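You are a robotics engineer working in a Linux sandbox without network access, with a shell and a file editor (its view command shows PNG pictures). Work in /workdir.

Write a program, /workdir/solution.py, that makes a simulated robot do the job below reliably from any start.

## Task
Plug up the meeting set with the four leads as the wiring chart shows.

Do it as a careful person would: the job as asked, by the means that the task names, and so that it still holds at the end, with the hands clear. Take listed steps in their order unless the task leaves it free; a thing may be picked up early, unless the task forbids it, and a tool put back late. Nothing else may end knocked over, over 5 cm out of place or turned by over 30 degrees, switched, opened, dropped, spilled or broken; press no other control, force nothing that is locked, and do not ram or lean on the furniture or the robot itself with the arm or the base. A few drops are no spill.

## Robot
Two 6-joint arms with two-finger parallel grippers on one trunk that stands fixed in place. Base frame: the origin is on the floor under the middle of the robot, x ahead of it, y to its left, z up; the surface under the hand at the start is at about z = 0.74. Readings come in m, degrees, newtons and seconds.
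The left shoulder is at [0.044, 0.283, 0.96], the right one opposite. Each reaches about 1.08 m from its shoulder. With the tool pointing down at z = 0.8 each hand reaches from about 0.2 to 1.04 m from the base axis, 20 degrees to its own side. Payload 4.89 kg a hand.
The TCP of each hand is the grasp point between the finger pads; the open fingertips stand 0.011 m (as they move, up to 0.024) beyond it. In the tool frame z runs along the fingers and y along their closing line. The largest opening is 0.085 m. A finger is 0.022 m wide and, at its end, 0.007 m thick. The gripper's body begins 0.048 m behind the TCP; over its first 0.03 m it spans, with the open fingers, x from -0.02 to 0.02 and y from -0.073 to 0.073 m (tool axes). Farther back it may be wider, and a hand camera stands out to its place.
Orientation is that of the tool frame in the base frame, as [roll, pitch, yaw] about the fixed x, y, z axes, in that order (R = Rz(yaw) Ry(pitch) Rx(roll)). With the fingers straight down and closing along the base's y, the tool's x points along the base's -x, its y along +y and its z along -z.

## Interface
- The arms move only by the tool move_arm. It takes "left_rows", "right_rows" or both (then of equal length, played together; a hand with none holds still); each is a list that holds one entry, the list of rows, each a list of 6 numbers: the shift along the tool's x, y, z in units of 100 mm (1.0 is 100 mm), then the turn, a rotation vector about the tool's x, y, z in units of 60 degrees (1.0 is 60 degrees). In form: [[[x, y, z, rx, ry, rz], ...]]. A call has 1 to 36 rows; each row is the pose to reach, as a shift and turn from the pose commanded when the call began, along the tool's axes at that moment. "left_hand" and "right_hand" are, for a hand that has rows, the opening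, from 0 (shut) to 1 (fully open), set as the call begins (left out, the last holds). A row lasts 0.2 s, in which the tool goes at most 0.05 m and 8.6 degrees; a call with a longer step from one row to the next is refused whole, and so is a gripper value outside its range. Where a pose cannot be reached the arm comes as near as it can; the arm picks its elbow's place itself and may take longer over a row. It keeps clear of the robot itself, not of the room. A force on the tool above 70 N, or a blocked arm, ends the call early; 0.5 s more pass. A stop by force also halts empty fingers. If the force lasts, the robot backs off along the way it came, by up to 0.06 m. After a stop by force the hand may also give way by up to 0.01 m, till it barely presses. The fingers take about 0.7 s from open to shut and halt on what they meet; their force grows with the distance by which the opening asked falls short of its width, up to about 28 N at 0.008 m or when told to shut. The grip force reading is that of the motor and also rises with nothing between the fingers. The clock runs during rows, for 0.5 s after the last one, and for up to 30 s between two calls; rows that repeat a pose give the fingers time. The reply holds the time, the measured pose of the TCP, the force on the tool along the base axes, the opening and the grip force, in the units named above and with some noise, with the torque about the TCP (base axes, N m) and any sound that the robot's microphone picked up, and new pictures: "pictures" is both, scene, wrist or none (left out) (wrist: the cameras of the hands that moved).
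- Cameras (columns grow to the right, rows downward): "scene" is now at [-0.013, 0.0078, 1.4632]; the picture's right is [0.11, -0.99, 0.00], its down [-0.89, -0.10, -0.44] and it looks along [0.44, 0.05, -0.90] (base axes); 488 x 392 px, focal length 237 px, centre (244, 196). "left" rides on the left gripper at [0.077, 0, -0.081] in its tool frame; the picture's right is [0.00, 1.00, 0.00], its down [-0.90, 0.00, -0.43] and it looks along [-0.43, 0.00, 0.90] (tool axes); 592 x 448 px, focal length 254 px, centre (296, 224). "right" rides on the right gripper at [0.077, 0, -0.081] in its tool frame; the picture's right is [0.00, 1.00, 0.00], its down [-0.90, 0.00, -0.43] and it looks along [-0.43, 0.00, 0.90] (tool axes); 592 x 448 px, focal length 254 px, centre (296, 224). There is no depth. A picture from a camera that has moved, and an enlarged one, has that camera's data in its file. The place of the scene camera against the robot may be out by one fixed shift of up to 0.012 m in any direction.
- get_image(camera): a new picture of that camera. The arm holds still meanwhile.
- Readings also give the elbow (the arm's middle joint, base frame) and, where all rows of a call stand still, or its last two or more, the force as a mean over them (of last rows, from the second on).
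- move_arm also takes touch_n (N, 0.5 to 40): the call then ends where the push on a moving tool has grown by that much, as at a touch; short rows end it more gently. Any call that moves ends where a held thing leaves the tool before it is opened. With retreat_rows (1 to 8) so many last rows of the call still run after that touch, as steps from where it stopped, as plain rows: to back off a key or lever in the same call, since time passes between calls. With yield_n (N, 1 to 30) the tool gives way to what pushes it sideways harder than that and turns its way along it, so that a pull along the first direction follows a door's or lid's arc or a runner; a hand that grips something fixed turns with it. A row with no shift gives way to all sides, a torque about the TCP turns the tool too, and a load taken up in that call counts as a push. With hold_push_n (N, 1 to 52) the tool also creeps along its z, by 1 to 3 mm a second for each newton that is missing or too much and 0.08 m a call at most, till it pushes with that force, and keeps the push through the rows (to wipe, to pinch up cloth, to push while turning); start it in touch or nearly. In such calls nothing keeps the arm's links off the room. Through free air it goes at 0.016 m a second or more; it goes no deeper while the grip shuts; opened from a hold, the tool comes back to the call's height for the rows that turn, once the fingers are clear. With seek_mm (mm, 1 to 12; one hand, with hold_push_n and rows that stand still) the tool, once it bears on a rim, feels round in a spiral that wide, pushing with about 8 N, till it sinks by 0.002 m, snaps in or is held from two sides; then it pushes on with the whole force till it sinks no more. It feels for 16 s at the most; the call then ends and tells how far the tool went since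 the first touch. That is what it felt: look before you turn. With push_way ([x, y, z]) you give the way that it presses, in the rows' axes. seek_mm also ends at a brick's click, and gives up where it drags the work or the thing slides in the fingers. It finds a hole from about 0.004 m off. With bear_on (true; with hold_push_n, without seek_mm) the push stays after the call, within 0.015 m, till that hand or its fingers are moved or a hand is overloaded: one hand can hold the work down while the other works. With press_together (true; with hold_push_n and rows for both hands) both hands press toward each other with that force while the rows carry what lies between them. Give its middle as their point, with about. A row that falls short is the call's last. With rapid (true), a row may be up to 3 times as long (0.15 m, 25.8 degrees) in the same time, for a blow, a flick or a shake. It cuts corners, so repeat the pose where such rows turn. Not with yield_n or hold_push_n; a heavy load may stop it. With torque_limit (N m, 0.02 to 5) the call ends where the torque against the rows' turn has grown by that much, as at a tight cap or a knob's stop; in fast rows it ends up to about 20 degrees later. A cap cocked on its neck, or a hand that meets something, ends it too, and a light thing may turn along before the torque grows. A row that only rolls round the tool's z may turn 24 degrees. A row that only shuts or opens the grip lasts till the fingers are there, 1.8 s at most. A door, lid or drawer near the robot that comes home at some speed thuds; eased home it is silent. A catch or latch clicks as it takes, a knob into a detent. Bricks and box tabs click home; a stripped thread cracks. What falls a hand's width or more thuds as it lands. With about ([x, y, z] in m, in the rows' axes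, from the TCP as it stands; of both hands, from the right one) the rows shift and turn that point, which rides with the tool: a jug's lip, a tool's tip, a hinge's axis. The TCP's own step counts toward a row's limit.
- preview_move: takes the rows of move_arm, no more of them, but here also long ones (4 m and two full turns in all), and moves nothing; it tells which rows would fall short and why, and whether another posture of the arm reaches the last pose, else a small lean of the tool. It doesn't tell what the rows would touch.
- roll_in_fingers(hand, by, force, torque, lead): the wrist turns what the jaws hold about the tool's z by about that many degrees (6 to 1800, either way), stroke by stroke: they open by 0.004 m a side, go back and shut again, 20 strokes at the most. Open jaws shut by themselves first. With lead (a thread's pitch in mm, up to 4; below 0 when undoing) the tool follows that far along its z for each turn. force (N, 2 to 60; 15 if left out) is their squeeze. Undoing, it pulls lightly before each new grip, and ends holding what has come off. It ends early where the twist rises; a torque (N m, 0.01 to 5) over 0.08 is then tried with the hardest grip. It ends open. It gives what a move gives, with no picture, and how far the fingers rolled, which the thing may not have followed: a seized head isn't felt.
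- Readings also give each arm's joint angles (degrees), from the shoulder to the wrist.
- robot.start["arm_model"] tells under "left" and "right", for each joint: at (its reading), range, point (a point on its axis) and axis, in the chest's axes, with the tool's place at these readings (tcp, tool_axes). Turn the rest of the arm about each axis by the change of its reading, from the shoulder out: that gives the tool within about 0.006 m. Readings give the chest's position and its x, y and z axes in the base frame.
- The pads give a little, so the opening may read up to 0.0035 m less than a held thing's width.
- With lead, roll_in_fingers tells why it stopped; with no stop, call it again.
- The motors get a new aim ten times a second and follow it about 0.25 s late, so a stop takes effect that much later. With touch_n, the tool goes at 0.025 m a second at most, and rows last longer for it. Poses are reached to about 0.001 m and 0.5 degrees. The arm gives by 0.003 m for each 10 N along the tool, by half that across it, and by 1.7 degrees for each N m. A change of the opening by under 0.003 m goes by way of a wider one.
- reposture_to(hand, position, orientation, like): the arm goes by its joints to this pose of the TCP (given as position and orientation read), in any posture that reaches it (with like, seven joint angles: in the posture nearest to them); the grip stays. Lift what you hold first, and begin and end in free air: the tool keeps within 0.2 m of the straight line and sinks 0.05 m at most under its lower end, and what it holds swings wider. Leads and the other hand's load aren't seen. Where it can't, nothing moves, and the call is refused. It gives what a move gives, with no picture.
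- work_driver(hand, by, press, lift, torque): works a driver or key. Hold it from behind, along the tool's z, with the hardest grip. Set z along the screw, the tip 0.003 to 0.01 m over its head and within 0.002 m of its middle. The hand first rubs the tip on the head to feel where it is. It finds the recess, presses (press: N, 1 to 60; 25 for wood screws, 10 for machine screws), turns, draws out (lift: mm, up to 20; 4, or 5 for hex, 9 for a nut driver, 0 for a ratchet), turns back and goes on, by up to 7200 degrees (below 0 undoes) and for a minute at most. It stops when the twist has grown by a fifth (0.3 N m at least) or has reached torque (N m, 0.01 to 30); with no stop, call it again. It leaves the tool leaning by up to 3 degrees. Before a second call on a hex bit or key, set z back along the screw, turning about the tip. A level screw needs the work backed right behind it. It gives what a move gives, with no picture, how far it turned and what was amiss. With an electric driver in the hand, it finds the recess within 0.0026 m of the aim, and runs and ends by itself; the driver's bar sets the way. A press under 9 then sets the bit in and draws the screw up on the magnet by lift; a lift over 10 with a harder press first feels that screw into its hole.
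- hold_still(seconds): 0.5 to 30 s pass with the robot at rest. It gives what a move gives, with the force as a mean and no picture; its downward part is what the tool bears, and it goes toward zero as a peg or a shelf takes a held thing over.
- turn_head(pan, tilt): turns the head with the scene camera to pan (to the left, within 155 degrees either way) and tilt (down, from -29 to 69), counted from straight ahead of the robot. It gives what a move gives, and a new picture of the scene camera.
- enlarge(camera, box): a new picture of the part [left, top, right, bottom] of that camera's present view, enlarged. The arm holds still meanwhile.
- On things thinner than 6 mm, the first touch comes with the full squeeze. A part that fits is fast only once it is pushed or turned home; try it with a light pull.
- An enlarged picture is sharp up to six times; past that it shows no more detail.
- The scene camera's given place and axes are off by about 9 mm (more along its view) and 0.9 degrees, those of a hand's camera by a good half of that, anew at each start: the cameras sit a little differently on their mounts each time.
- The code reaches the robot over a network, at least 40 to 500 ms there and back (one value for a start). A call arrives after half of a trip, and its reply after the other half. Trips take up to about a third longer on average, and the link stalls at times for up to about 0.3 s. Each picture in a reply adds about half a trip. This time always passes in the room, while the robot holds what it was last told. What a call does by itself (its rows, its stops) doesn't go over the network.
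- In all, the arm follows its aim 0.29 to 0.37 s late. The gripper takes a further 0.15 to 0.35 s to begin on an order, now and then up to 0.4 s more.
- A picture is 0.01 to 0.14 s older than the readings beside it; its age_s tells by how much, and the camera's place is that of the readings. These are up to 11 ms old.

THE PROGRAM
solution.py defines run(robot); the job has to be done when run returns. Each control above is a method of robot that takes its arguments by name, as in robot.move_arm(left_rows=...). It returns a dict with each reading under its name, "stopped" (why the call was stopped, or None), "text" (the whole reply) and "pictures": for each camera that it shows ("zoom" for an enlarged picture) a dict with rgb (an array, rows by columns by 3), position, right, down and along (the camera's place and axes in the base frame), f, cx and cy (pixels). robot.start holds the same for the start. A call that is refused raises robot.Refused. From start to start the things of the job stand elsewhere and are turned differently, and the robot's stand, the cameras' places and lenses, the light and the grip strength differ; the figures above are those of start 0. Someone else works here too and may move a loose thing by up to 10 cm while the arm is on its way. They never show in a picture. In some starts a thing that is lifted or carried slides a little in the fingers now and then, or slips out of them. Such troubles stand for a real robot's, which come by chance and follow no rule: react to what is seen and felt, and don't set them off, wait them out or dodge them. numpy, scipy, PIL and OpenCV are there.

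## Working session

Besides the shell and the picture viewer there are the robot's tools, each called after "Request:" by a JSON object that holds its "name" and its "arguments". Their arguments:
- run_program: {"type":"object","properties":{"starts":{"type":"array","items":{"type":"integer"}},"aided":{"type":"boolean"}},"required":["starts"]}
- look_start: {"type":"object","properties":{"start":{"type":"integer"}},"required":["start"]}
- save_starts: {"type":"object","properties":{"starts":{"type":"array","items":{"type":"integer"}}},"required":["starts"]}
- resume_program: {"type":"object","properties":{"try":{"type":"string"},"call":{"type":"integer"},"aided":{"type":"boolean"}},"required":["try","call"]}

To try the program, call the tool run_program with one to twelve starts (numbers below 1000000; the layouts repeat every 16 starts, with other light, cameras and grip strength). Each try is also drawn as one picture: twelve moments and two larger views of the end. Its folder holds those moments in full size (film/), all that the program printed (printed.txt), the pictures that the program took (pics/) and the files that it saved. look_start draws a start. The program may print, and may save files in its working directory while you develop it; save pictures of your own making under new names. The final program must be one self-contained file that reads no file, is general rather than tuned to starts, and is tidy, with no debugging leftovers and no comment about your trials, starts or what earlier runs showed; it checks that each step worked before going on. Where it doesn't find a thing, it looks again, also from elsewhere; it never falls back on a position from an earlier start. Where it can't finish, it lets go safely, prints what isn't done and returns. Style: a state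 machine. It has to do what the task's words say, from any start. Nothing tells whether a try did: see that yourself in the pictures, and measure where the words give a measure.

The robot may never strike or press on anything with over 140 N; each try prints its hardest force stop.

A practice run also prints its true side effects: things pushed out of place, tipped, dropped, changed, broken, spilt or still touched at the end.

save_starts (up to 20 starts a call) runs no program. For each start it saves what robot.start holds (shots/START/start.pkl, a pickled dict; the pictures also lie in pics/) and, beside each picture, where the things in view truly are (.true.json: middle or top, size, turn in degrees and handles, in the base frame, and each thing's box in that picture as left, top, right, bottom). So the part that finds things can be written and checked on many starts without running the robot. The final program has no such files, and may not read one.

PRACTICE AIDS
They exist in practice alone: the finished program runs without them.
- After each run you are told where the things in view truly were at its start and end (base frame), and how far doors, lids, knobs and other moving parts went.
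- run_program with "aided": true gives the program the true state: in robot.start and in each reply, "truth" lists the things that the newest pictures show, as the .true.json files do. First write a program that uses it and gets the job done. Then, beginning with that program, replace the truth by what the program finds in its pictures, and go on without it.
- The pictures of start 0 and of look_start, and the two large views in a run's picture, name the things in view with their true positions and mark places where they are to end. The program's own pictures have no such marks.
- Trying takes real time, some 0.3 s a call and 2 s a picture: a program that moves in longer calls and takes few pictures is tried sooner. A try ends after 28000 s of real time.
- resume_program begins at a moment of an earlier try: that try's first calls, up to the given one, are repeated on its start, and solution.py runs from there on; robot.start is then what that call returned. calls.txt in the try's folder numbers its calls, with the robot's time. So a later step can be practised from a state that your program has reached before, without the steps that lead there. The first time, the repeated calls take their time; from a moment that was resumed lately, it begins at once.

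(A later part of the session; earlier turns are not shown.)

```bash
cd /workdir && cat src/f_plan.py
```

```text
# ---------------------------------------------------------------- planning

PARK = {hand: Pose(np.array([0.28, 0.69 * SIDE[hand], 1.08])) for hand in HANDS}
TRAVEL_HEIGHT = 0.19           # of the TCP above the table: the fingers clear every device
LOOK_GAP = 0.020               # from a plug's tip to its socket while both are measured
PUSH_GAP = 0.007               # and as the push begins
PLAY = 0.0035                  # between an open finger and a plug
LEANS = (15.0, 8.0, 24.0, 0.0) # at which a plug is taken, the best first
PINCH_OPENING = 0.016          # of the fingers over a cable
BLOCKED = 3.0                  # the cost of a plug that the fingers cannot get at
UNPLUGGING = 5.0               # and of taking one out of its socket again

# In the row's frame: the least x, the least and greatest y, and the top of what stands there.
FIXTURES = ((0.000, -0.340, 0.320, 0.030),      # the devices' boxes
            (0.004, -0.193, -0.117, 0.117),     # the camera
            (0.009, -0.330, -0.204, 0.055),     # the screen's foot
            (0.030, -0.330, -0.204, 0.095),     # the screen
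            (0.110, -0.450, 0.450, 0.240))      # the chart
FREE_TABLE = np.array([[-0.258, -0.375], [0.0, 0.335]])
# In the row's frame: where a plug may be laid aside.
SPOTS = np.array([(x, y) for x, first in ((-70, -320), (-105, -300), (-145, -320)) for y in range(first, 310, 40)]) / 1000


def on_table(row, point):
    local = row.to_local(point)[:2]
    return bool(np.all((local > FREE_TABLE[0]) & (local < FREE_TABLE[1])))


def hand_for(socket):
    return "left" if SOCKET_PLACES[socket] > 0.0 else "right"


def aim(target, yaw, lean, distance):
    """The pose in which a hand's camera looks straight at a point from this far."""
    axes = Pose(np.zeros(3), yaw, lean).axes
    camera = target - distance * (axes @ CAMERA_AXES_ON_TOOL)[:, 2]
    return Pose(camera - axes @ CAMERA_ON_TOOL, yaw, lean)


def plug_at(row, socket, colour, gap=None):
    """A plug in line with a socket: home, or with its tip this far before the face."""
    plug = Plug(colour, row.sockets()[socket], row.axes)
    return replace(plug, place=plug.along(-BODY_LENGTH / 2 if gap is None else -plug.nose - gap))


def grip_on(plug, lean, row, near_yaw):
    """The pose that takes a plug by its narrow sides, leaning this much against its axis."""
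    yaw, dip, _ = plug.angles
    pose = Pose(plug.along(-0.002), near_yaw + wrap(yaw - near_yaw), lean - np.clip(dip, -15.0, 15.0))
    pose = pose.shifted((0.003 - FINGER_REACH) * pose.axes[:, 2])
    lowest = pose.place[2] + FINGER_REACH * pose.axes[2, 2] - FINGER_HALF_WIDTH * abs(pose.axes[2, 0])
    return pose.shifted(UP * max(0.0, row.table + 0.0012 - lowest))


def pose_that_brings(plug, pose, goal):
    """The pose that brings a plug, now held at `pose`, to `goal`."""
    swing = goal.axes @ plug.axes.T
    return Pose.from_axes(goal.place + swing @ (pose.place - plug.place), swing @ pose.axes, goal.angles[0])


def between_fingers(plug, pose):
    """A plug as the shut fingers set it: midway between them and square to them."""
    across = pose.axes[:, 1]
    forward = plug.axes[:, 0] - (plug.axes[:, 0] @ across) * across
    forward /= np.linalg.norm(forward)
    place = plug.place - ((plug.place - pose.place) @ across) * across
    return Plug(plug.colour, place, np.stack([forward, across, np.cross(forward, across)], 1))


def carry_path(plug, grip, row, goal, run_up=0.0):
    """Poses that draw a held plug ahead by `run_up`, lift it, take it over the other leads and
    lower it to `goal`."""
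    height = row.table + np.clip(0.05 + 0.25 * np.linalg.norm(goal.place - plug.place), 0.06, 0.11)
    ahead, slide = row.axes[:, 0], run_up * (heading(plug.angles[0]) + 0.15 * UP)
    end = pose_that_brings(plug, grip, goal)
    room = 0.05 + 0.045 * min(1.0, abs(grip.yaw - row.yaw) / 70.0)
    drawn = [grip.shifted(0.003 * UP), grip.shifted(0.003 * UP + slide)] if run_up else []
    lifted = grip.shifted(slide + UP * max(0.01, height - (plug.place + slide)[2]))
    backed = lifted.shifted(-ahead * max(0.0, row.to_local(plug.place + slide)[0] + room))
    over = end.shifted(UP * (height - goal.place[2]) - ahead * max(0.0, row.to_local(goal.place)[0] + room))
    return [*drawn, lifted, backed, over, end]


def bent_cable(start, place, side, yaw=None):
    """How a springy cable runs that leaves the plug `start`, curls to one side (1 is the left)
    and ends in a plug at `place`, which is free to turn unless its yaw is given. Gives points
    along the cable and that plug's heading."""
    links = np.append(np.full(LINKS // 2, 2 * CABLE_LENGTH / LINKS), TAIL)
    curl = np.clip(90.0 + np.degrees((np.cumsum(links) - (links + CABLE_LENGTH) / 2) / BEND_RADIUS), 0.0, 180.0)
    root, at_rest = start.along(-TAIL), start.angles[0] + 180.0 - side * curl
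    bends = np.eye(len(links)) - np.eye(len(links), k=-1)
    clamp = np.eye(len(links))[-1] * (yaw is not None)

    def misses(angles):
        reach = root + links @ heading(angles).T - place
        return np.concatenate([bends @ (angles - at_rest), 10000.0 * reach[:2], [clamp @ wrap(angles - (yaw or 0.0))]])

    def slopes(angles):
        return np.vstack([bends, np.radians(10000.0) * links * heading(angles + 90.0)[:2], clamp])

    angles = least_squares(misses, at_rest, slopes, method="lm", ftol=1e-4).x
    halves = np.repeat((links * heading(angles)).T[:-1] / 2, 2, axis=0)
    return root + np.cumsum(np.vstack([np.zeros(3), halves]), 0), angles[-1]


def gaps_between(points, others):
    """For each point, the level distance to the nearest of the others."""
    return cdist(points[..., :2].reshape(-1, 2), others[:, :2]).min(1).reshape(points.shape[:-1])


def crossings(curve, others):
    """For each of the other curves, which links of a curve cross it, seen from above."""
    def straddled(one, two):
        normals = np.diff(one, axis=-2) @ [[0.0, 1.0], [-1.0, 0.0]]
        return np.diff(normals @ two.swapaxes(-1, -2) > np.sum(normals * one[..., 1:, :], axis=-1, keepdims=True))

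    return np.any(straddled(curve, others) & straddled(others, curve).swapaxes(-1, -2), axis=-1)


def way_along(curve):
    return np.concatenate([[0.0], np.cumsum(np.linalg.norm(np.diff(curve, axis=0), axis=1))])


def headings_along(curve):
    """The heading at each point of a curve, without jumps of a full turn."""
    ways = np.gradient(ndimage.uniform_filter1d(curve, 3, axis=0, mode="nearest"), axis=0)
    return np.degrees(np.unwrap(np.arctan2(ways[:, 1], ways[:, 0])))


def arrival(cable, point):
    """The number of the point in a cable's last third that is nearest to a point, and their gap."""
    gaps = gaps_between(cable, point[None]) + (np.arange(len(cable)) < 2 * LINKS / 3)
    return gaps.argmin(), gaps.min()


def led_to(plug, cable):
    """The plug, turned round if its own cable arrives at what seemed to be its tip."""
    k, gap = arrival(cable, plug.place)
    wrong = gap < 0.04 and abs(wrap(headings_along(cable)[k] - plug.angles[0])) > 130.0
    return replace(plug, axes=plug.axes * [-1.0, -1.0, 1.0]) if wrong else plug


def finger_marks(place, yaw, inner, outer):
    """Points of the table to both sides of a line, under fingers that come down astride it."""
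    across = np.linspace(inner, outer, 6)
    return place + level_points(np.linspace(-0.013, 0.010, 9), [*across, *-across]) @ turn("z", yaw).T


def crowding(plug, table, play):
    """The shares of the places beside a plug, where the fingers come down, and of its top that
    something else lies on."""
    near, far = (finger_marks(plug.place, plug.angles[0], plug.width / 2 + inner, plug.width / 2 + play + 0.008)
                 for inner in (0.002, 0.006))
    top = plug.to_base(level_points(np.linspace(-0.014, 0.020, 12), np.linspace(-0.006, 0.006, 5)))
    own = np.mean(table.at(table.tints[plug.colour], far) > 0.45)
    return table.cover(near, but=plug.colour) + 2.0 * own, table.cover(top, but=plug.colour)


def tethered(pose, root, length):
    """The pose, brought in so that its fingertips are no farther than this from a point."""
    span = pose.place - FINGER_REACH * UP - root
    level = np.sqrt(max(length ** 2 - span[2] ** 2, 0.0))
    return pose.shifted(span * [1.0, 1.0, 0.0] * min(0.0, level / np.linalg.norm(span[:2]) - 1.0))


def hand_points(pose, opening):
    """Points in and on a hand, with the room between its fingers."""
    z = np.arange(FINGER_REACH, -0.15, -0.008)
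    levels = (-0.15, -0.10, -0.078, -0.048, -0.018, -0.010)
    half_x = np.interp(z, levels, (0.042, 0.040, 0.022, 0.020, 0.014, FINGER_HALF_WIDTH))
    half_y = np.interp(z, levels, (0.045, 0.060, 0.073, 0.070, opening / 2 + 0.018, opening / 2 + 0.007))
    sections = level_points([-1.0, 0.0, 1.0], np.linspace(-1.0, 1.0, 9))
    body = sections * np.stack([half_x, half_y, z], 1)[:, None] + z[:, None, None] * UP
    camera = CAMERA_ON_TOOL + box_corners(np.full(3, -0.024), np.full(3, 0.024))
    return pose.place + np.concatenate([body.reshape(-1, 3), camera]) @ pose.axes.T


@dataclass
class End:
    """An end of a lead: its socket, its plug if that is seen, and the lead's other plug and socket."""
    colour: str
    socket: int
    plug: Plug
    partner: Plug = None
    partner_socket: int = None

    @property
    def outward(self):
        """1 if this end belongs to the left of its partner, else -1."""
        return 1 if self.socket < self.partner_socket else -1


@dataclass(frozen=True, eq=False)
class Lie:
    """A lead as it lies, or as it is foreseen to lie once its plugs have been moved."""
    plugs: dict                # by socket
    loose: frozenset           # the sockets whose plugs are not home
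    cable: np.ndarray          # from its left plug to its right one
    doubt: float = 0.004       # how far it may lie from there

    def other(self, socket):
        return sum(self.plugs) - socket

    def line_from(self, socket):
        """Points along the whole lead, from the tip of one plug to that of the other."""
        first, last = self.plugs[socket], self.plugs[self.other(socket)]
        cable = self.cable if socket == min(self.plugs) else self.cable[::-1]
        return np.vstack([first.along(first.nose), cable[1::2], last.along(last.nose)])[:, :2]


@dataclass(frozen=True)
class Move:
    """One plug is taken home or laid aside."""
    socket: int
    before: Lie
    after: Lie

    @property
    def plug(self):
        return self.before.plugs[self.socket]

    @property
    def goal(self):
        return self.after.plugs[self.socket]

    @property
    def aside(self):
        return self.socket in self.after.loose


class Work(Enum):
    SEAT = auto()              # take the plug home
    SET_ASIDE = auto()         # move it out of another plug's way
    FREE = auto()              # draw it into the open by its cable
    PRESS = auto()             # set it straight in its socket
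    UNPLUG = auto()            # take it out again to get at another


@dataclass
class Plan:
    work: Work
    end: End
    grip: Pose = None
    path: list = None
    goal: Plug = None
    hand: str = None
    lean: float = 0.0
    run_up: float = 0.0
    misses: int = 0


def chance_within(gap, limit, doubt):
    """The chance that a gap, known to within `doubt`, is smaller than the limit."""
    return ndtr((limit - gap) / doubt) - ndtr((-limit - gap) / doubt)


def shading(row, socket, place, doubt):
    """The chance that a plug that is home keeps the fingers from one on the table."""
    x, y, _ = row.to_local(place)
    return chance_within(y - SOCKET_PLACES[socket], 0.039, doubt) * ndtr((x + 0.072) / doubt)


class Outlook:
    """The lies that one lead can be given on its way home, the present one first, and the moves
    between them, each after those that can follow it."""

    def __init__(self, row, colour, now, may_unplug):
        self.row, self.colour, self.now, self.sockets = row, colour, now, sorted(now.plugs)
        self.homes = {socket: plug_at(row, socket, colour) for socket in self.sockets}
        left, right = self.homes.values()
        self.done = Lie(self.homes, frozenset(), bent_cable(left, right.place, -1, row.yaw)[0], 0.008)
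        self.laid, self.hindrance, self.hindered_by = map(cache, (self.laid, self.hindrance, self.hindered_by))
        self.moves = list(dict.fromkeys(self.moves_from(now, self.sockets if may_unplug else ())))
        self.lies = list(dict.fromkeys([now, *(move.after for move in self.moves)]))
        self.cables = np.array([lie.cable for lie in self.lies])
        self.lines = np.array([lie.line_from(self.sockets[0]) for lie in self.lies])
        ahead = 0.3 * row.axes[:2, 0]
        self.fences = np.concatenate([self.lines[:, :1] + ahead, self.lines, self.lines[:, -1:] + ahead], axis=1)
        self.bodies = np.array([[[lie.plugs[k].along(way) for way in (-0.008, 0.012)] for k in self.sockets] for lie in self.lies])
        self.loose = np.array([[k in lie.loose for k in self.sockets] for lie in self.lies])
        self.doubts = np.array([lie.doubt for lie in self.lies])

    def moves_from(self, lie, unplug=(), may_lay_aside=True):
        for socket in lie.loose:
            after = self.seated(lie, socket)
            yield from self.moves_from(after, may_lay_aside=may_lay_aside)
            yield Move(socket, lie, after)
        for socket in lie.loose.union(unplug) if may_lay_aside else ():
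            other = lie.other(socket)
            start, anchor = self.row.to_local([lie.plugs[socket].place, lie.plugs[other].place])[:, :2]
            partner, reach = (lie.plugs[other], 0.19) if other in lie.loose else (self.homes[other], 0.235)
            for spot in SPOTS:
                beside = (spot[1] - anchor[1]) * np.sign(other - socket) > 0.05
                if beside and np.linalg.norm(spot - anchor) < reach and np.linalg.norm(spot - start) > 0.02:
                    after = self.laid(socket, *spot, partner, 0.008)
                    yield from self.moves_from(after, may_lay_aside=False)
                    yield Move(socket, lie, after)

    def laid(self, socket, x, y, partner, doubt):
        """The lie with one plug on the table at a place in the row's frame."""
        other, place = self.now.other(socket), self.row.to_base([x, y, 0.0])
        side = np.sign(other - socket)
        cable, yaw = bent_cable(partner, place, side)
        loose = frozenset([socket] if partner is self.homes[other] else self.sockets)
        return Lie({socket: lying(self.colour, place, yaw, self.row), other: partner}, loose, cable[::-side], doubt)

    def seated(self, lie, socket):
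        """The lie once this plug is home. The cable draws a far partner along."""
        other, home = lie.other(socket), self.homes[socket]
        if other not in lie.loose:
            return self.done
        gap = (lie.plugs[other].place - home.place) @ self.row.axes
        drawn = np.interp(np.linalg.norm(gap), (0.19, 0.24), (0.0, 1.0))
        drawn = drawn if lie.plugs[other] is self.now.plugs[other] else round(drawn)
< truncated lines 315-328 >
....27, 0.36), (7.0, 2.2, 0.6, 0.0, 0.0, 1.2))

    def hindrance(self, plug, doubt):
        """For each lie, the chance that it is in the way of the fingers that take another lead's plug."""
        body, both = np.array([plug.along(-0.007), plug.along(0.007)]), np.hypot(doubt, self.doubts)
        by_cable = chance_within(gaps_between(self.cables, body).min(1), 0.017, both)
        by_plugs = np.where(self.loose, chance_within(gaps_between(self.bodies, body).min(2), 0.024, both[:, None]),
                            shading(self.row, self.sockets, plug.place, doubt))
        return 1.0 - (1.0 - by_cable) * np.prod(1.0 - by_plugs, axis=1)

    def belongs_apart(self, lie):
        """Whether another lead will not cross this one once both are home."""
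        return min(lie.plugs) > self.sockets[1] or max(lie.plugs) < self.sockets[0]

    def hindered_by(self, other):
        """How many of this lead's plugs are out of reach, for each lie of another lead and each of its own."""
        return np.array([sum((other.hindrance(lie.plugs[k], lie.doubt) for k in lie.loose), np.zeros(len(other.lies)))
                         for lie in self.lies]).T

    def entanglement(self, move, covered):
        """For each lie, how badly it fares in another lead's move: whether its plugs are swept
        along and, where it lies on these links of that lead, whether it is dragged, hooked, or has
        the far plug drawn through under it. Leads that belong apart must never be hooked."""
        start, end = move.before.line_from(move.socket), move.after.line_from(move.socket)
        half, loose = len(start) // 2, self.loose.sum(1)
        apart = self.belongs_apart(move.after)
        sweep = np.linspace(start[half:], end[half:], 14)[2:].reshape(-1, 2)
        swept = np.sum(self.loose * np.interp(gaps_between(self.bodies, sweep).min(2), (0.005, 0.02), (0.3, 0.0)), axis=1)
        shifts = np.linalg.norm(end - start, axis=1) + np.interp(np.arange(len(start)), (0, half), (0.06, 0.0))
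        dragged = np.array([0.2, 1.7, 2.0])[loose] * np.interp(np.max(covered * shifts[1:], axis=1), (0.0, 0.18), (0.3, 1.0))
        route = np.array([move.plug.place, move.goal.along(0.0 if move.aside else -0.045), move.goal.place])[:, :2]
        hook = 4.0 if apart else np.interp(covered.argmax(1), (1, 5), (2.0, 0.7)) + 2.5 * bool(move.after.loose)
        hooked = hook * crossings(route, self.fences).any(1)
        snagged = crossings(np.array([start[-1], end[-1]]), self.lines)[:, 0] * min(1.5, 20.0 * shifts[-1])
        return swept + 0.15 * (loose == 1) + covered.any(1) * (dragged + hooked + snagged) * (2.0 if apart else 1.0)


class Forecast:
    """The least cost of the rest of the job, for every way in which the leads can come to lie.
    `pile` holds the pairs of colours whose first now lies under its second. `seen` gives, for the
    plugs that now lie loose, the cost of taking them, and `moved` how often each has been moved."""

    def __init__(self, outlooks, pile, seen, moved):
        self.outlooks, self.pile, self.moved = outlooks, pile, moved
        self.covered, self.stir = cache(self.covered), cache(self.stir)
        steps = {outlook: [(outlook.lies.index(move.before), outlook.lies.index(move.after), self.costs(outlook, move, seen))
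                           for move in outlook.moves] for outlook in outlooks}
        self.rest = reduce(np.add.outer, [np.float32(np.where(outlook.loose.any(1), np.inf, 0.0)) for outlook in outlooks])
        for outlook in outlooks * 5:
            for before, after, costs in steps[outlook]:
                self.rest[before] = np.minimum(self.rest[before], self.rest[after] + reduce(np.add.outer, costs))
            self.rest = np.moveaxis(self.rest, 0, -1).copy()

    def others(self, outlook):
        k = self.outlooks.index(outlook)
        return self.outlooks[k + 1:] + self.outlooks[:k]

    def covered(self, outlook, lie, socket, other):
        """For each lie of another lead, the links of this one that it lies on. Of two leads that
        have both been moved, one that is half home counts as the later and so the upper."""
        under = (outlook.colour, other.colour) in self.pile
        on_top = (other.loose.sum(1) == 1) | (under or other.belongs_apart(lie) or lie is outlook.now or len(lie.loose) > 1)
        on_top[0] = under
        return crossings(lie.line_from(socket), other.lines) & on_top[:, None]

    def stir(self, outlook, move):
        """The cost of a move once the plug is in the fingers: the lead's own part, and then that
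        of each other lead by its lie."""
        costs = [outlook.awkwardness(move) + 0.7 * move.aside * self.moved[move.socket]]
        for other in self.others(outlook):
            before, after = (other.hindered_by(outlook)[outlook.lies.index(lie)] for lie in (move.before, move.after))
            costs.append(other.entanglement(move, self.covered(outlook, move.before, move.socket, other))
                         + 2.5 * np.maximum(after - before, 0.0) + (2.0 * other.hindrance(move.goal, 0.002) if move.aside else 0.0))
        return costs

    def costs(self, outlook, move, seen):
        """The same with the taking of the plug. What no other lead explains of its seen cost stays."""
        taking = [BLOCKED * other.hindrance(move.plug, move.before.doubt) for other in self.others(outlook)]
        stays = max(0.0, min(BLOCKED, seen.get(move.plug, 0.0)) - sum(costs[0] for costs in taking))
        return [np.float32(one + two) for one, two in zip([stays, *taking], self.stir(outlook, move))]

    def first_moves(self, socket):
        """The moves that a plug can make now, each with the cost of all that follows once it is
        in the fingers; the cheapest first."""
        found = []
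        for outlook in self.outlooks:
            for move in outlook.moves:
                if move.before is outlook.now and move.socket == socket:
                    own, *others = self.stir(outlook, move)
                    rest = self.rest[tuple(each.lies.index(move.after) if each is outlook else 0 for each in self.outlooks)]
                    idle = move.aside and rest > self.rest.flat[0] - 0.3
                    if socket in move.before.loose or not idle:
                        found.append((own + sum(costs[0] for costs in others) + rest + BLOCKED * idle, move))
        return sorted(found, key=lambda item: item[0])


class Desk:
    """What is known of the leads, and what is best done with them next."""
    EASY = 1.2                 # the greatest cost of taking a plug that counts as lying open

    def __init__(self, row, wiring):
        self.row, self.wiring = row, wiring
        self.pairs = {colour: [k for k, wanted in enumerate(wiring) if wanted == colour] for colour in COLOURS}
        self.seated = set()
        self.map = None
        self.ends = []
        self.forecast = None
        self.setbacks = []
        self.moves = Counter()

    def seated_plugs(self):
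        return [plug_at(self.row, socket, self.wiring[socket]) for socket in self.seated]

    def update(self, views, may_unplug=False):
        """Find the loose plugs, the run of each lead and which lies under which, and look ahead."""
        self.map, self.ends, lies = TableMap(views, self.row), [], {}
        for colour, pair in self.pairs.items():
            free = [k for k in pair if k not in self.seated]
            loose = [plug for plug in self.map.plugs(colour, self.seated_plugs()) if on_table(self.row, plug.place)][:len(free)]
            if loose and len(free) == 2:
                headings = headings_along(self.map.cable_from(loose[0]))
                free = free if headings[-1] > headings[0] else free[::-1]
            plugs = {k: plug_at(self.row, k, colour) for k in pair if k in self.seated} | dict(zip(free, loose))
            if plugs:
                first = next(iter(plugs))
                last, cable = sum(pair) - first, self.map.cable_from(plugs[first])
                if loose and len(free) == 1:
                    plugs[last] = led_to(loose[0], cable)
                self.ends += [End(colour, k, plugs.get(k), plugs.get(sum(pair) - k), sum(pair) - k) for k in free]
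                yaw = headings_along(cable)[-1]
                plugs.setdefault(last, lying(colour, cable[-1] + TAIL * heading(yaw), yaw, self.row))
                lies[colour] = Lie(plugs, frozenset(free), cable[::np.sign(last - first)])
        pile = {(colour, other) for colour, other in itertools.permutations(lies, 2) if self.map.covers(other, lies[colour].cable)}
        seen = {lies[end.colour].plugs[end.socket]: self.taking_cost(end) for end in self.ends}
        outlooks = [Outlook(self.row, colour, lie, may_unplug) for colour, lie in lies.items()]
        self.forecast = Forecast(outlooks, pile, seen, self.moves)

    def clear(self, points, margin=0.002):
        """Whether these points keep off the devices and out from under the plugs that are home."""
        seated = [(-TAIL - 0.022, *(SOCKET_PLACES[k] + PLUG_SIZES[self.wiring[k]][0] * np.array([-0.5, 0.5])), 0.007)
                  for k in self.seated]
        front, right, left, top = np.array([*FIXTURES, *seated]).T
        x, y, z = self.row.to_local(points).T[..., None]
        return not np.any((x > front - margin) & (y > right - margin) & (y < left + margin) & (z < top + margin))

    def fits(self, poses, opening):
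        """Whether a hand can go through these poses."""
        steps = [step for one, other in zip(poses, poses[1:]) for step in one.steps_to(other, 0.02, 15.0)]
        return all(self.clear(hand_points(pose, opening)) for pose in (poses[0], *steps))

    def run_up(self, plug, grip):
        """How far to draw a plug ahead before lifting it, so that a lead that lies across its
        cable does not lodge behind its boot."""
        cable = self.map.cable_from(plug)
        covered = [way for way, link in zip(way_along(cable), zip(cable, cable[1:]))
                   if self.map.cover(np.linspace(*link, 4), but=plug.colour)]
        for way in np.arange(0.06 - min(covered, default=1.0), 0.01, -0.005):
            slide = way * heading(plug.angles[0])
            tip = plug.along(plug.nose) + slide
            if on_table(self.row, tip) and self.clear([tip], 0.015) and self.fits([grip.shifted(slide)], plug.width + 2 * PLAY):
                return way
        return 0.0

    def note_setback(self, plan):
        self.setbacks.append((plan.work is Work.FREE, plan.end.socket, plan.grip.place))

    def setbacks_at(self, end, place, by_cable=False):
        return sum(by_cable == was_cable and end.socket == socket and np.linalg.norm((place - there)[:2]) < 0.02
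                   for was_cable, socket, there in self.setbacks)

    def taking_cost(self, end):
        if not end.plug:
            return np.inf
        beside, over = crowding(end.plug, self.map, PLAY + 0.0015)
        fits = any(self.fits([grip_on(end.plug, lean, self.row, 0.0)], end.plug.width + 2 * PLAY) for lean in LEANS)
        return 7.0 * beside + 20.0 * over + BLOCKED * (not fits) + 1.1 * self.setbacks_at(end, end.plug.place) ** 2

    def plans(self, easy_only):
        """What can be done next, the most promising first. Easy plans take a plug that lies open
        and are not much worse than the best that there may be."""
        options, best = [], np.inf
        for end in self.ends:
            taking, moves = self.taking_cost(end), self.forecast.first_moves(end.socket)
            best = min(best, min(taking, BLOCKED) + moves[0][0])
            if taking < (self.EASY if easy_only else np.inf):
                options += [(1.3 * taking + cost, Plan(Work.SET_ASIDE if move.aside else Work.SEAT, end, goal=move.goal))
                            for cost, move in moves]
            if end.partner and not easy_only:
                options += [(cost, Plan(Work.FREE, end, grip, path)) for cost, grip, path in self.pinches(end, moves)]
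        options += [(cost, Plan(Work.UNPLUG, End(move.plug.colour, socket, move.plug), goal=move.goal))
                    for socket in self.seated for cost, move in self.forecast.first_moves(socket)]
        return [plan for cost, plan in sorted(options, key=lambda option: option[0]) if cost < best + 0.6 or not easy_only]

    def spots(self, end):
        """Places to lay an end's plug on, the best first."""
        return [move.goal for _, move in self.forecast.first_moves(end.socket) if move.aside]

    def pinches(self, end, moves):
        """Ways to draw an end's plug into the open by its cable: their cost, the pose that
        pinches the cable and the poses that follow."""
        cable = self.map.cable_from(end.partner)
        way, headings = way_along(cable), headings_along(cable)
        length = CABLE_LENGTH
        if end.plug:
            k, gap = arrival(cable, end.plug.along(-TAIL))
            length = way[k] + gap if gap < 0.04 else length
        lays = [(cost, move.after.cable[::-end.outward]) for cost, move in moves if move.aside]
        low = self.row.table + FINGER_REACH + 0.0008
        for k in np.flatnonzero((way > 0.10) & (way < length - 0.010)):
            place, rest = cable[k], length - way[k]
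            own = self.map.at(self.map.tints[end.colour], cable[k - 1:k + 2]).min()
            beside = self.map.cover(finger_marks(place, headings[k], 0.0055, PINCH_OPENING / 2 + 0.008))
            across = self.map.cover(cable[k - 2:k + 3], but=end.colour)
            if own < 0.4 or beside > 0.02 or across or not on_table(self.row, place) or self.setbacks_at(end, place, True):
                continue
            slack = max(0.8 * way[k], np.linalg.norm(place - cable[0]))
            for cost, laid in lays:
                laid_way, laid_headings = way_along(laid), headings_along(laid)
                j = np.abs(laid_way[-1] - laid_way - rest).argmin()
                swing = (laid_headings[j] - laid_headings[0]) - (headings[k] - headings[0])
                swing += wrap(laid_headings[j] - headings[k] - swing)
                yaw = wrap(2.0 * headings[k] + swing) / 2 - swing / 2
                grip, goal = Pose(place, yaw).at_height(low), Pose(laid[j], yaw + swing).at_height(low + 0.003)
                drawn = grip.shifted(0.008 * UP - 0.025 * heading(headings[k]))
                route = np.linspace([place, drawn.place], [drawn.place, goal.place], 20).reshape(-1, 1, 3)
                crossed = self.map.cover(route + level_points(*np.linspace([-0.011] * 2, 0.011, 5).T), but=end.colour) > 0.0
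                high = low + (0.035 if crossed else 0.015)
                path = [grip.shifted(0.006 * UP), drawn, drawn.at_height(high), goal.at_height(high), goal]
                cost += 1.0 + 14.0 * rest + 2.0 * crossed + 60.0 * max(0.0, 0.045 - np.linalg.norm(goal.place[:2] - place[:2]))
                if on_table(self.row, goal.place):
                    yield cost, grip, [tethered(pose, cable[0], slack) for pose in path]
```

```bash
cd /workdir && cat src/c_set.py src/d_plugs.py src/e_chart.py
```

```text
# ---------------------------------------------------------------- seeing the devices

def level_grid(low, high, z, step):
    """Points of a level plane; the array's rows run along x and its columns along y."""
    x, y = np.meshgrid(np.arange(low[0], high[0], step), np.arange(low[1], high[1], step), indexing="ij")
    return np.stack([x, y, np.full_like(x, z)], -1)


def grey_of(view):
    return view.rgb.astype(np.float32).mean(2)


def find_row(view, low, high, height, yaws):
    """The row of devices whose hub lies between `low` and `high`, found by the pattern of
    its eight dark sockets, or None."""
    step, spare = 0.001, np.array([0.10, 0.31])
    corner = np.asarray(low) - spare
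    best, best_score = None, 0.0
    for z in height + np.array([-0.012, -0.006, 0.0, 0.006, 0.012]):
        grid = level_grid(corner, np.asarray(high) + spare, z, step)
        pixels = view.project(grid)
        level = cv2.blur(view.sample(grey_of(view), pixels), (5, 2))
        flanks = [np.roll(level, shift, (0, 1)) for shift in ((0, 13), (0, -13), (11, 0), (11, 8), (11, -8))]
        around = np.min(flanks, 0)
        middle = np.maximum(np.roll(level, 2, 1), np.roll(level, -2, 1))
        dash = np.clip((around - middle) / (around + 15.0), 0.0, 0.4) * (view.margin(pixels) > 0)
        dash = cv2.blur(cv2.dilate(dash.astype(np.float32), np.ones((4, 5), np.uint8)), (3, 3))
        edge, count = np.round(spare / step).astype(int), np.round((np.asarray(high) - low) / step).astype(int)
        for yaw in yaws:
            starts = edge + np.round(np.outer(SOCKET_PLACES, heading(yaw + 90.0)[:2]) / step).astype(int)
            each = np.stack([dash[i:i + count[0], j:j + count[1]] for i, j in starts])
            score = np.sqrt(each).mean(0)
            i, j = np.unravel_index(score.argmax(), score.shape)
            if score[i, j] > best_score and np.sum(each[:, i, j] > 0.08) >= 7:
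                best_score = score[i, j]
                best = Row(view.on_level(pixels[edge[0] + i, edge[1] + j], height), float(yaw))
    return best if best_score > 0.38 else None


def measure_socket(view, row, near, half_width=0.021, half_height=0.014):
    """The middle of the dark opening near a point of the devices' faces and its width and
    height, or None."""
    step = 0.00025
    y, z = np.meshgrid(np.arange(-half_width, half_width, step), np.arange(-half_height, half_height, step))
    patch = near + np.stack([np.zeros_like(y), y, z], -1) @ row.axes.T
    pixels = view.project(patch)
    sight = row.axes.T @ (near - view.place)
    if sight[0] < 0.4 * np.linalg.norm(sight) or view.margin(view.project(near)) < 12:
        return None
    face = cv2.GaussianBlur(view.sample(grey_of(view), pixels), (0, 0), 1.0)
    light = cv2.morphologyEx(face, cv2.MORPH_CLOSE, np.ones((45, 75), np.uint8))
    shade = face / (light + 1.0)
    darkest = np.percentile(shade, 2.5)
    if darkest > 0.7:
        return None
    count, labels, stats, _ = cv2.connectedComponentsWithStats((shade < (darkest + 0.92) / 2).astype(np.uint8))
    found = []
    for label in range(1, count):
        left, top, wide, high, area = stats[label]
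        inside = left > 0 and top > 0 and left + wide < y.shape[1] and top + high < y.shape[0]
        if inside and 0.0095 < wide * step < 0.019 and 0.0035 < high * step < 0.012 and area > 0.72 * wide * high:
            blob = labels == label
            found.append((patch[blob].mean(0), np.sqrt(12.0) * np.array([y[blob].std(), z[blob].std()])))
    return min(found, key=lambda item: np.linalg.norm(item[0] - near), default=None)


FAULT_SPREAD = np.array([0.006, 0.006, 0.006, 0.012, 0.012, 0.012, 0.01])


def calibrate(pictures, row):
    """A hand camera's error and the row's true frame, from pictures of the sockets taken from
    several sides. Gives None if the pictures do not agree on them."""
    fault = np.zeros(7)
    for sweep in range(3):
        sightings = []
        for picture in pictures:
            view = View(picture, fault)
            found = {k: measure_socket(view, row, place) for k, place in enumerate(row.sockets())}
            found = {k: item[0] for k, item in found.items() if item}
            if len(found) >= 2:
                sightings.append((picture, list(found), view.project(list(found.values()))))
        if len(sightings) < 4:
            return None

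        def misses(values):
            sockets = Row(values[7:10], values[10]).sockets()
            errors = [(View(picture, values[:7]).project(sockets[ks]) - pixels).ravel() / 0.25
                      for picture, ks, pixels in sightings]
            return np.concatenate([*errors, values[:7] / FAULT_SPREAD])

        fit = least_squares(misses, [*fault, *row.origin, row.yaw], loss="soft_l1" if sweep == 0 else "cauchy",
                            x_scale=[*FAULT_SPREAD, 0.005, 0.005, 0.005, 1.0])
        fault, row = fit.x[:7], Row(fit.x[7:10], float(fit.x[10]))
    agreeing = np.abs(fit.fun[:-7]) < 2.5
    if agreeing.sum() < 44 or agreeing.mean() < 0.8:
        return None
    return fault, row


# ---------------------------------------------------------------- seeing the leads

BODY_LENGTH = 0.030
BODY_ROUNDING = 0.002
BOOT_LENGTH = 0.010
BOOT_RADII = (0.00425, 0.00305)
TAIL = BODY_LENGTH / 2 + BOOT_LENGTH     # from the middle of the body to the bare cable
CABLE_RADIUS = 0.0024
CABLE_LENGTH = 0.325
BEND_RADIUS = 0.045                      # of the U to which a cable springs back
LINKS = 44                               # in the chain of points that stands for a cable
# Width and height of a plug's coloured body, and the length of its metal tip.
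PLUG_SIZES = {"blue": (0.015, 0.013, 0.013), "yellow": (0.017, 0.011, 0.009),
              "red": (0.017, 0.011, 0.009), "green": (0.021, 0.012, 0.009)}


@dataclass(frozen=True, eq=False)
class Plug:
    """A plug: the middle of its body, and its axes (to the tip, across the broad side, up)."""
    colour: str
    place: np.ndarray
    axes: np.ndarray

    @property
    def half(self):
        return np.array([BODY_LENGTH, *PLUG_SIZES[self.colour][:2]]) / 2

    @property
    def width(self):
        return PLUG_SIZES[self.colour][0]

    @property
    def on_side(self):
        return abs(self.angles[2]) > 45.0

    @property
    def span(self):
        """What the fingers shut on if they take it from above."""
        return PLUG_SIZES[self.colour][int(self.on_side)]

    @property
    def nose(self):
        """From the middle of the body to the end of the tip."""
        return BODY_LENGTH / 2 + PLUG_SIZES[self.colour][2]

    @cached_property
    def angles(self):
        """Heading, dip of the tip, and roll."""
        yaw, dip, roll = Rotation.from_matrix(self.axes).as_euler("ZYX", degrees=True)
        return np.array([yaw, dip, wrap(2 * roll) / 2])

    def to_base(self, local):
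        return self.place + np.asarray(local, float) @ self.axes.T

    def along(self, distance):
        return self.place + distance * self.axes[:, 0]

    def changed(self, by):
        """Shifted and turned (in radians) in its own axes."""
        return Plug(self.colour, self.to_base(by[:3]), self.axes @ Rotation.from_rotvec(by[3:]).as_matrix())

    def carried(self, start, end):
        """Where it is once the tool that holds it has gone from one pose to another."""
        swing = end.axes @ start.axes.T
        return Plug(self.colour, end.place + swing @ (self.place - start.place), swing @ self.axes)

    def surroundings(self, reach):
        return self.place + box_corners(-np.full(3, reach), np.full(3, reach))


def distance_to_segment(points, start, end):
    span = end - start
    share = np.clip((points - start) @ span / max(span @ span, 1e-12), 0.0, 1.0)
    return np.linalg.norm(points - start - share[..., None] * span, axis=-1)


def rings(*pairs):
    """Points on circles about a plug's axis, each given by its place along it and its radius."""
    angles = np.linspace(0.0, 2 * np.pi, 24, endpoint=False)
    return np.array([[x, radius * np.cos(a), radius * np.sin(a)] for x, radius in pairs for a in angles])


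BALL = rings(*((np.sin(a), np.cos(a)) for a in np.radians(np.arange(-90, 91, 22.5))))


def rim_of(plug, view, points):
    """The outline in a view of a convex part of a plug, in the plug's axes: points along it,
    their outward directions, and a test for points that the part hides or backs."""
    hull = points[cv2.convexHull(view.project(plug.to_base(points)).astype(np.float32), returnPoints=False)[:, 0]]
    eye = (view.place - plug.place) @ plug.axes
    spans = np.roll(hull, -1, 0) - hull
    normals = np.cross(hull - eye, spans)
    lengths = np.linalg.norm(normals, axis=1) + 1e-15
    normals *= (np.sign(normals @ (eye - points.mean(0))) / lengths)[:, None]
    way = np.concatenate([[0.0], np.cumsum(lengths)]) / np.linalg.norm(eye)
    side, share = np.divmod(np.interp(np.arange(0.0003, way[-1], 0.0006), way, np.arange(len(way))), 1.0)
    side = side.astype(int)
    return (hull[side] + share[:, None] * spans[side], normals[side],
            lambda others: np.all((others - eye) @ normals.T < 0.0003, axis=1))


def outline_of(plug, view, held):
    """Points of a plug's body and boot, in its own axes, that make its outline in a view, and
    for each the picture's step for a metre outward. Held, the pads hide its upper sides."""
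    rear = -BODY_LENGTH / 2
    corners = box_corners(BODY_ROUNDING - plug.half, plug.half - BODY_ROUNDING)
    body, body_out, in_body = rim_of(plug, view, (corners[:, None] + BODY_ROUNDING * BALL).reshape(-1, 3))
    boot, boot_out, in_boot = rim_of(plug, view, rings((rear, BOOT_RADII[0]), (rear - BOOT_LENGTH, BOOT_RADII[1])))
    *_, in_cable = rim_of(plug, view, rings((rear - BOOT_LENGTH, CABLE_RADIUS), (rear - 0.03, 0.004)))
    by_pads = (np.abs(body[:, 1]) > plug.width / 2 - 0.003) & ((body[:, 2] > -0.002) | (body[:, 0] > -0.0128))
    on_body = ~in_boot(body) & ~in_cable(body) & ~(held & by_pads)
    on_boot = ~in_body(boot) & ~in_cable(boot)
    points = np.concatenate([body[on_body], boot[on_boot]])
    outward = np.concatenate([body_out[on_body], boot_out[on_boot]])
    return points, (view.project(plug.to_base(points + 0.001 * outward)) - view.project(plug.to_base(points))) / 0.001


def edges_of(plug, view, tint, others, reach, held):
    """The outline's points at which the colour ends within `reach`, their outward steps, the
    pixels where it ends, and the number of points tried. Points under other leads are left out."""
    points, steps = outline_of(plug, view, held)
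    pixels = view.project(plug.to_base(points))
    offsets = np.linspace(-reach, reach, 41)
    profiles = view.sample(tint, pixels[:, None] + offsets[:, None] * steps[:, None])
    level = np.maximum(0.5 * (profiles.max(1) + profiles.min(1)), 0.4)
    falls = (profiles[:, :-1] >= level[:, None]) & (profiles[:, 1:] < level[:, None])
    nearest = np.where(falls, np.abs(offsets[:-1]), np.inf).argmin(1)
    each = np.arange(len(points))
    inner, outer = profiles[each, nearest], profiles[each, nearest + 1]
    offset = offsets[nearest] + (offsets[1] - offsets[0]) * (inner - level) / np.maximum(inner - outer, 1e-6)
    ends = pixels + offset[:, None] * steps
    hidden = (view.sample(others, np.stack([pixels, ends + 0.0006 * steps])) > 0.45) & (not held)
    found = falls[each, nearest] & (np.ptp(profiles, axis=1) > 0.3) & (view.margin(pixels) > 3) & ~hidden[1]
    return points[found], steps[found], ends[found], len(points) - 0.6 * np.sum(hidden.any(0) & ~found)


def fit_plug(view, guess, spread, starts=((0.0, 0.0, 0.0),), held=False):
    """The pose at which a plug's outline lies best on its colour's edge, and the share of the
    outline that does. `spread` tells how far it may be from the guess: three shifts and three
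    turns in its own axes. The search begins at each shift ahead, roll and dip in `starts`.
    A seventh unknown is how far the fingers' shade draws the colour's edge inward."""
    spread = np.array([*spread[:3], *np.radians(spread[3:]), 0.0003 if held else 0.00001])
    tint = view.tints[guess.colour]
    others = np.max([view.tints[colour] for colour in COLOURS if colour != guess.colour], 0)

    def gaps(change, points, steps, pixels, _):
        offsets = view.project(guess.changed(change[:6]).to_base(points)) - pixels
        return np.sum(offsets * steps, 1) / np.sum(steps ** 2, 1) - change[6]

    def misses(change, edges, scale):
        off = gaps(change, *edges) / scale
        return np.concatenate([np.sign(off) * np.sqrt(np.log1p(off ** 2)), change / spread])

    def fitted(change):
        for reach in (0.006, 0.004, 0.003, 0.002, 0.0012, 0.0012):
            edges = edges_of(guess.changed(change[:6]), view, tint, others, reach, held)
            change = least_squares(misses, change, x_scale=spread, max_nfev=6, args=(edges, reach / 5)).x
        return guess.changed(change[:6]), np.exp(-(gaps(change, *edges) / 0.0005) ** 2).sum() / edges[3]

    best = guess, 0.0
    for ahead, roll, dip in starts:
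        if best[1] < 0.94:
            plug, share = fitted(np.array([ahead, 0.0, 0.0, np.radians(roll), np.radians(dip), 0.0, 0.0]))
            best = (plug, share) if share > best[1] + 0.03 else best
    return best


def lying(colour, place, yaw, row):
    """A plug that lies flat on the table under a point."""
    return Plug(colour, np.array([*place[:2], row.table + PLUG_SIZES[colour][1] / 2]), turn("z", yaw))


def level_points(along, across):
    return np.array(list(itertools.product(along, across, [0.0])))


class TableMap:
    """The leads' colours on the table before the devices, seen from above in the row's frame."""
    STEP = 0.001

    def __init__(self, views, row, low=(-0.36, -0.42), high=(0.02, 0.42)):
        self.views, self.row, self.low = views, row, np.array(low)
        self.level = row.table + 0.006
        self.points = row.to_base(level_grid(low, high, self.level - row.origin[2], self.STEP))
        self.tints = {colour: np.zeros(self.points.shape[:2], np.float32) for colour in COLOURS}
        best = np.zeros(self.points.shape[:2])
        for view in views:
            pixels = view.project(self.points)
            margin = view.margin(pixels)
            for colour, tint in self.tints.items():
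                tint[margin > best] = view.sample(view.tints[colour], pixels)[margin > best]
            best = np.maximum(best, margin)
        self.others = {but: np.max([self.tints[colour] for colour in COLOURS if colour != but], 0)
                       for but in (*COLOURS, None)}
        self.cable_from = cache(self.cable_from)

    def at(self, image, points):
        cells = (self.row.to_local(points)[..., :2] - self.low) / self.STEP
        return ndimage.map_coordinates(image, np.moveaxis(cells, -1, 0), order=1, mode="constant")

    def shows_at(self, point):
        """Where the map shows a point that is above the table."""
        view = max(self.views, key=lambda view: view.margin(view.project(point)))
        return view.on_level(view.project(point), self.level)

    def cover(self, points, but=None):
        """The share of these points that leads lie on, but for the lead of one colour."""
        return float(np.mean(self.at(self.others[but], points) > 0.45))

    def covers(self, colour, cable):
        """Whether the lead of this colour shows on top of a cable."""
        return self.at(self.tints[colour], np.linspace(cable[:-1], cable[1:], 5)).max() > 0.55

    def plugs(self, colour, besides):
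        """What looks like a plug of this colour, the likeliest first, besides the known ones."""
        known = [self.shows_at(plug.place) for plug in besides if plug.colour == colour]
        bridged = cv2.morphologyEx(self.tints[colour], cv2.MORPH_CLOSE, cv2.getStructuringElement(cv2.MORPH_ELLIPSE, (9, 9)))
        tint = np.maximum(self.tints[colour], np.minimum(bridged, self.others[colour]))
        width = PLUG_SIZES[colour][0]
        thick = cv2.distanceTransform((tint > 0.45).astype(np.uint8), cv2.DIST_L2, 5) * self.STEP
        labels, count = ndimage.label(thick > 0.0046)
        broad = cv2.dilate((thick > 0.017).astype(np.uint8), np.ones((61, 61), np.uint8)) > 0
        body = level_points(np.linspace(-0.013, 0.013, 7), np.linspace(0.002 - width / 2, width / 2 - 0.002, 4))
        boot = level_points(np.linspace(-0.028, -0.020, 4), [-0.001, 0.001])
        beside = level_points(np.linspace(-0.012, 0.012, 5), [-0.005 - width / 2, 0.005 + width / 2])
        shoulders = level_points([-0.021, -0.024], [-0.008, 0.008])
        ahead = level_points([0.020, 0.023, 0.026], [-0.005, 0.0, 0.005])
        cables = [np.array([[-TAIL - way, bend * way ** 2 / 2, 0.0] for way in (0.012, 0.020, 0.028)])
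                  for bend in np.linspace(-24.0, 24.0, 7)]
        yaws = np.arange(0.0, 360.0, 7.5)
        turns = np.array([turn("z", yaw) for yaw in yaws])
        found = []
        for label in range(1, count + 1):
            core = (labels == label) & ~broad
            if core.sum() < 12:
                continue
            middles = self.points[core][::max(2, core.sum() // 100)]
            shares = [self.at(tint, middles[:, None, None] + np.einsum("yij,pj->ypi", turns, part)).mean(-1)
                      for part in (body, boot, beside, shoulders, ahead, *cables)]
            score = np.tensordot([1.0, 0.3, -0.6, -0.3, -0.4], shares[:5], 1) + 0.4 * np.max(shares[5:], 0)
            for _ in range(2):
                i, k = np.unravel_index(score.argmax(), score.shape)
                if score[i, k] > 0.75 and all(np.linalg.norm(middles[i] - place) > 0.018 for place in known):
                    found.append((score[i, k], lying(colour, middles[i], yaws[k], self.row)))
                ends = middles[i] + np.outer([-0.025, 0.015], turns[k][:, 0])
                score[distance_to_segment(middles, *ends) < 0.011] = 0.0
        return [plug for _, plug in sorted(found, key=lambda item: -item[0])]

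    def cable_from(self, plug):
        """Points a link apart along the cable that leaves a plug, as far as it is long."""
        gain = np.maximum(cv2.GaussianBlur(self.tints[plug.colour], (0, 0), 1.5), 0.2 * self.others[plug.colour])
        bends = np.radians(np.arange(-27.0, 28.0, 9.0))
        paths = self.shows_at(plug.along(-TAIL))[None, None]
        ways, scores = np.radians([plug.angles[0] + 180.0]), np.zeros(1)
        for _ in range(LINKS):
            ways = (ways[:, None] + bends).ravel()
            links = CABLE_LENGTH / LINKS * np.stack([np.cos(ways), np.sin(ways), 0.0 * ways], 1)
            ends = np.repeat(paths[:, -1], len(bends), 0) + links
            scores = (scores[:, None] - 1.2 * bends ** 2).ravel() + self.at(gain, ends) + self.at(gain, ends - links / 2)
            order = np.argsort(-scores)
            cells = np.round(np.column_stack([ends[order, :2] / 0.002, ways[order] / 0.15])) @ [1e8, 1e4, 1.0]
            keep = order[np.sort(np.unique(cells, return_index=True)[1])[:400]]
            paths = np.concatenate([paths[keep // len(bends)], ends[keep, None]], 1)
            ways, scores = ways[keep], scores[keep]
        return paths[0]


# ---------------------------------------------------------------- reading the chart

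def read_chart(view, row):
    """The lead's colour for each socket, or None. The chart draws the devices in the order in
    which they stand, so a line across its eight upright strokes meets the colours in turn."""
    pixels = np.stack(np.meshgrid(np.arange(view.size[0]), np.arange(view.size[1])), -1) + 0.5
    beyond_row = row.to_local(view.on_level(pixels, row.table))[..., 0] > 0.08
    strokes = np.stack([cv2.morphologyEx(view.tints[colour], cv2.MORPH_TOPHAT, np.ones((1, 21), np.uint8))
                        for colour in COLOURS]) * beyond_row
    colour_at = np.where(strokes.max(0) > 0.3, strokes.argmax(0) + 1, 0).astype(np.uint8)
    pale = view.rgb.min(2)
    paper = pale > 0.6 * np.percentile(pale, 90)
    columns = np.arange(view.size[0])
    votes = Counter()
    for slope, level in itertools.product(np.arange(-0.3, 0.31, 0.05), range(0, view.size[1], 2)):
        rows = np.clip(np.round(level + slope * (columns - view.size[0] / 2)).astype(int), 0, view.size[1] - 1)
        line = colour_at[rows, columns]
        starts = np.flatnonzero((line[1:] != line[:-1]) & (line[1:] > 0)) + 1
        for first in range(len(starts) - 7):
            met = starts[first:first + 8]
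            twice_each = np.all(np.bincount(line[met], minlength=5)[1:] == 2)
            evenly = np.diff(met).max() < 3.5 * np.diff(met).min()
            if twice_each and evenly and paper[rows, columns][met[0]:met[-1]].mean() > 0.6:
                votes[tuple(COLOURS[k - 1] for k in line[met])] += 1
    if not votes:
        return None
    wiring, count = votes.most_common(1)[0]
    if count < 10 or count < 0.7 * sum(votes.values()):
        return None
    upright = view.axes[:, 0] @ row.axes[:, 1] < 0.0
    return wiring if upright else wiring[::-1]
```

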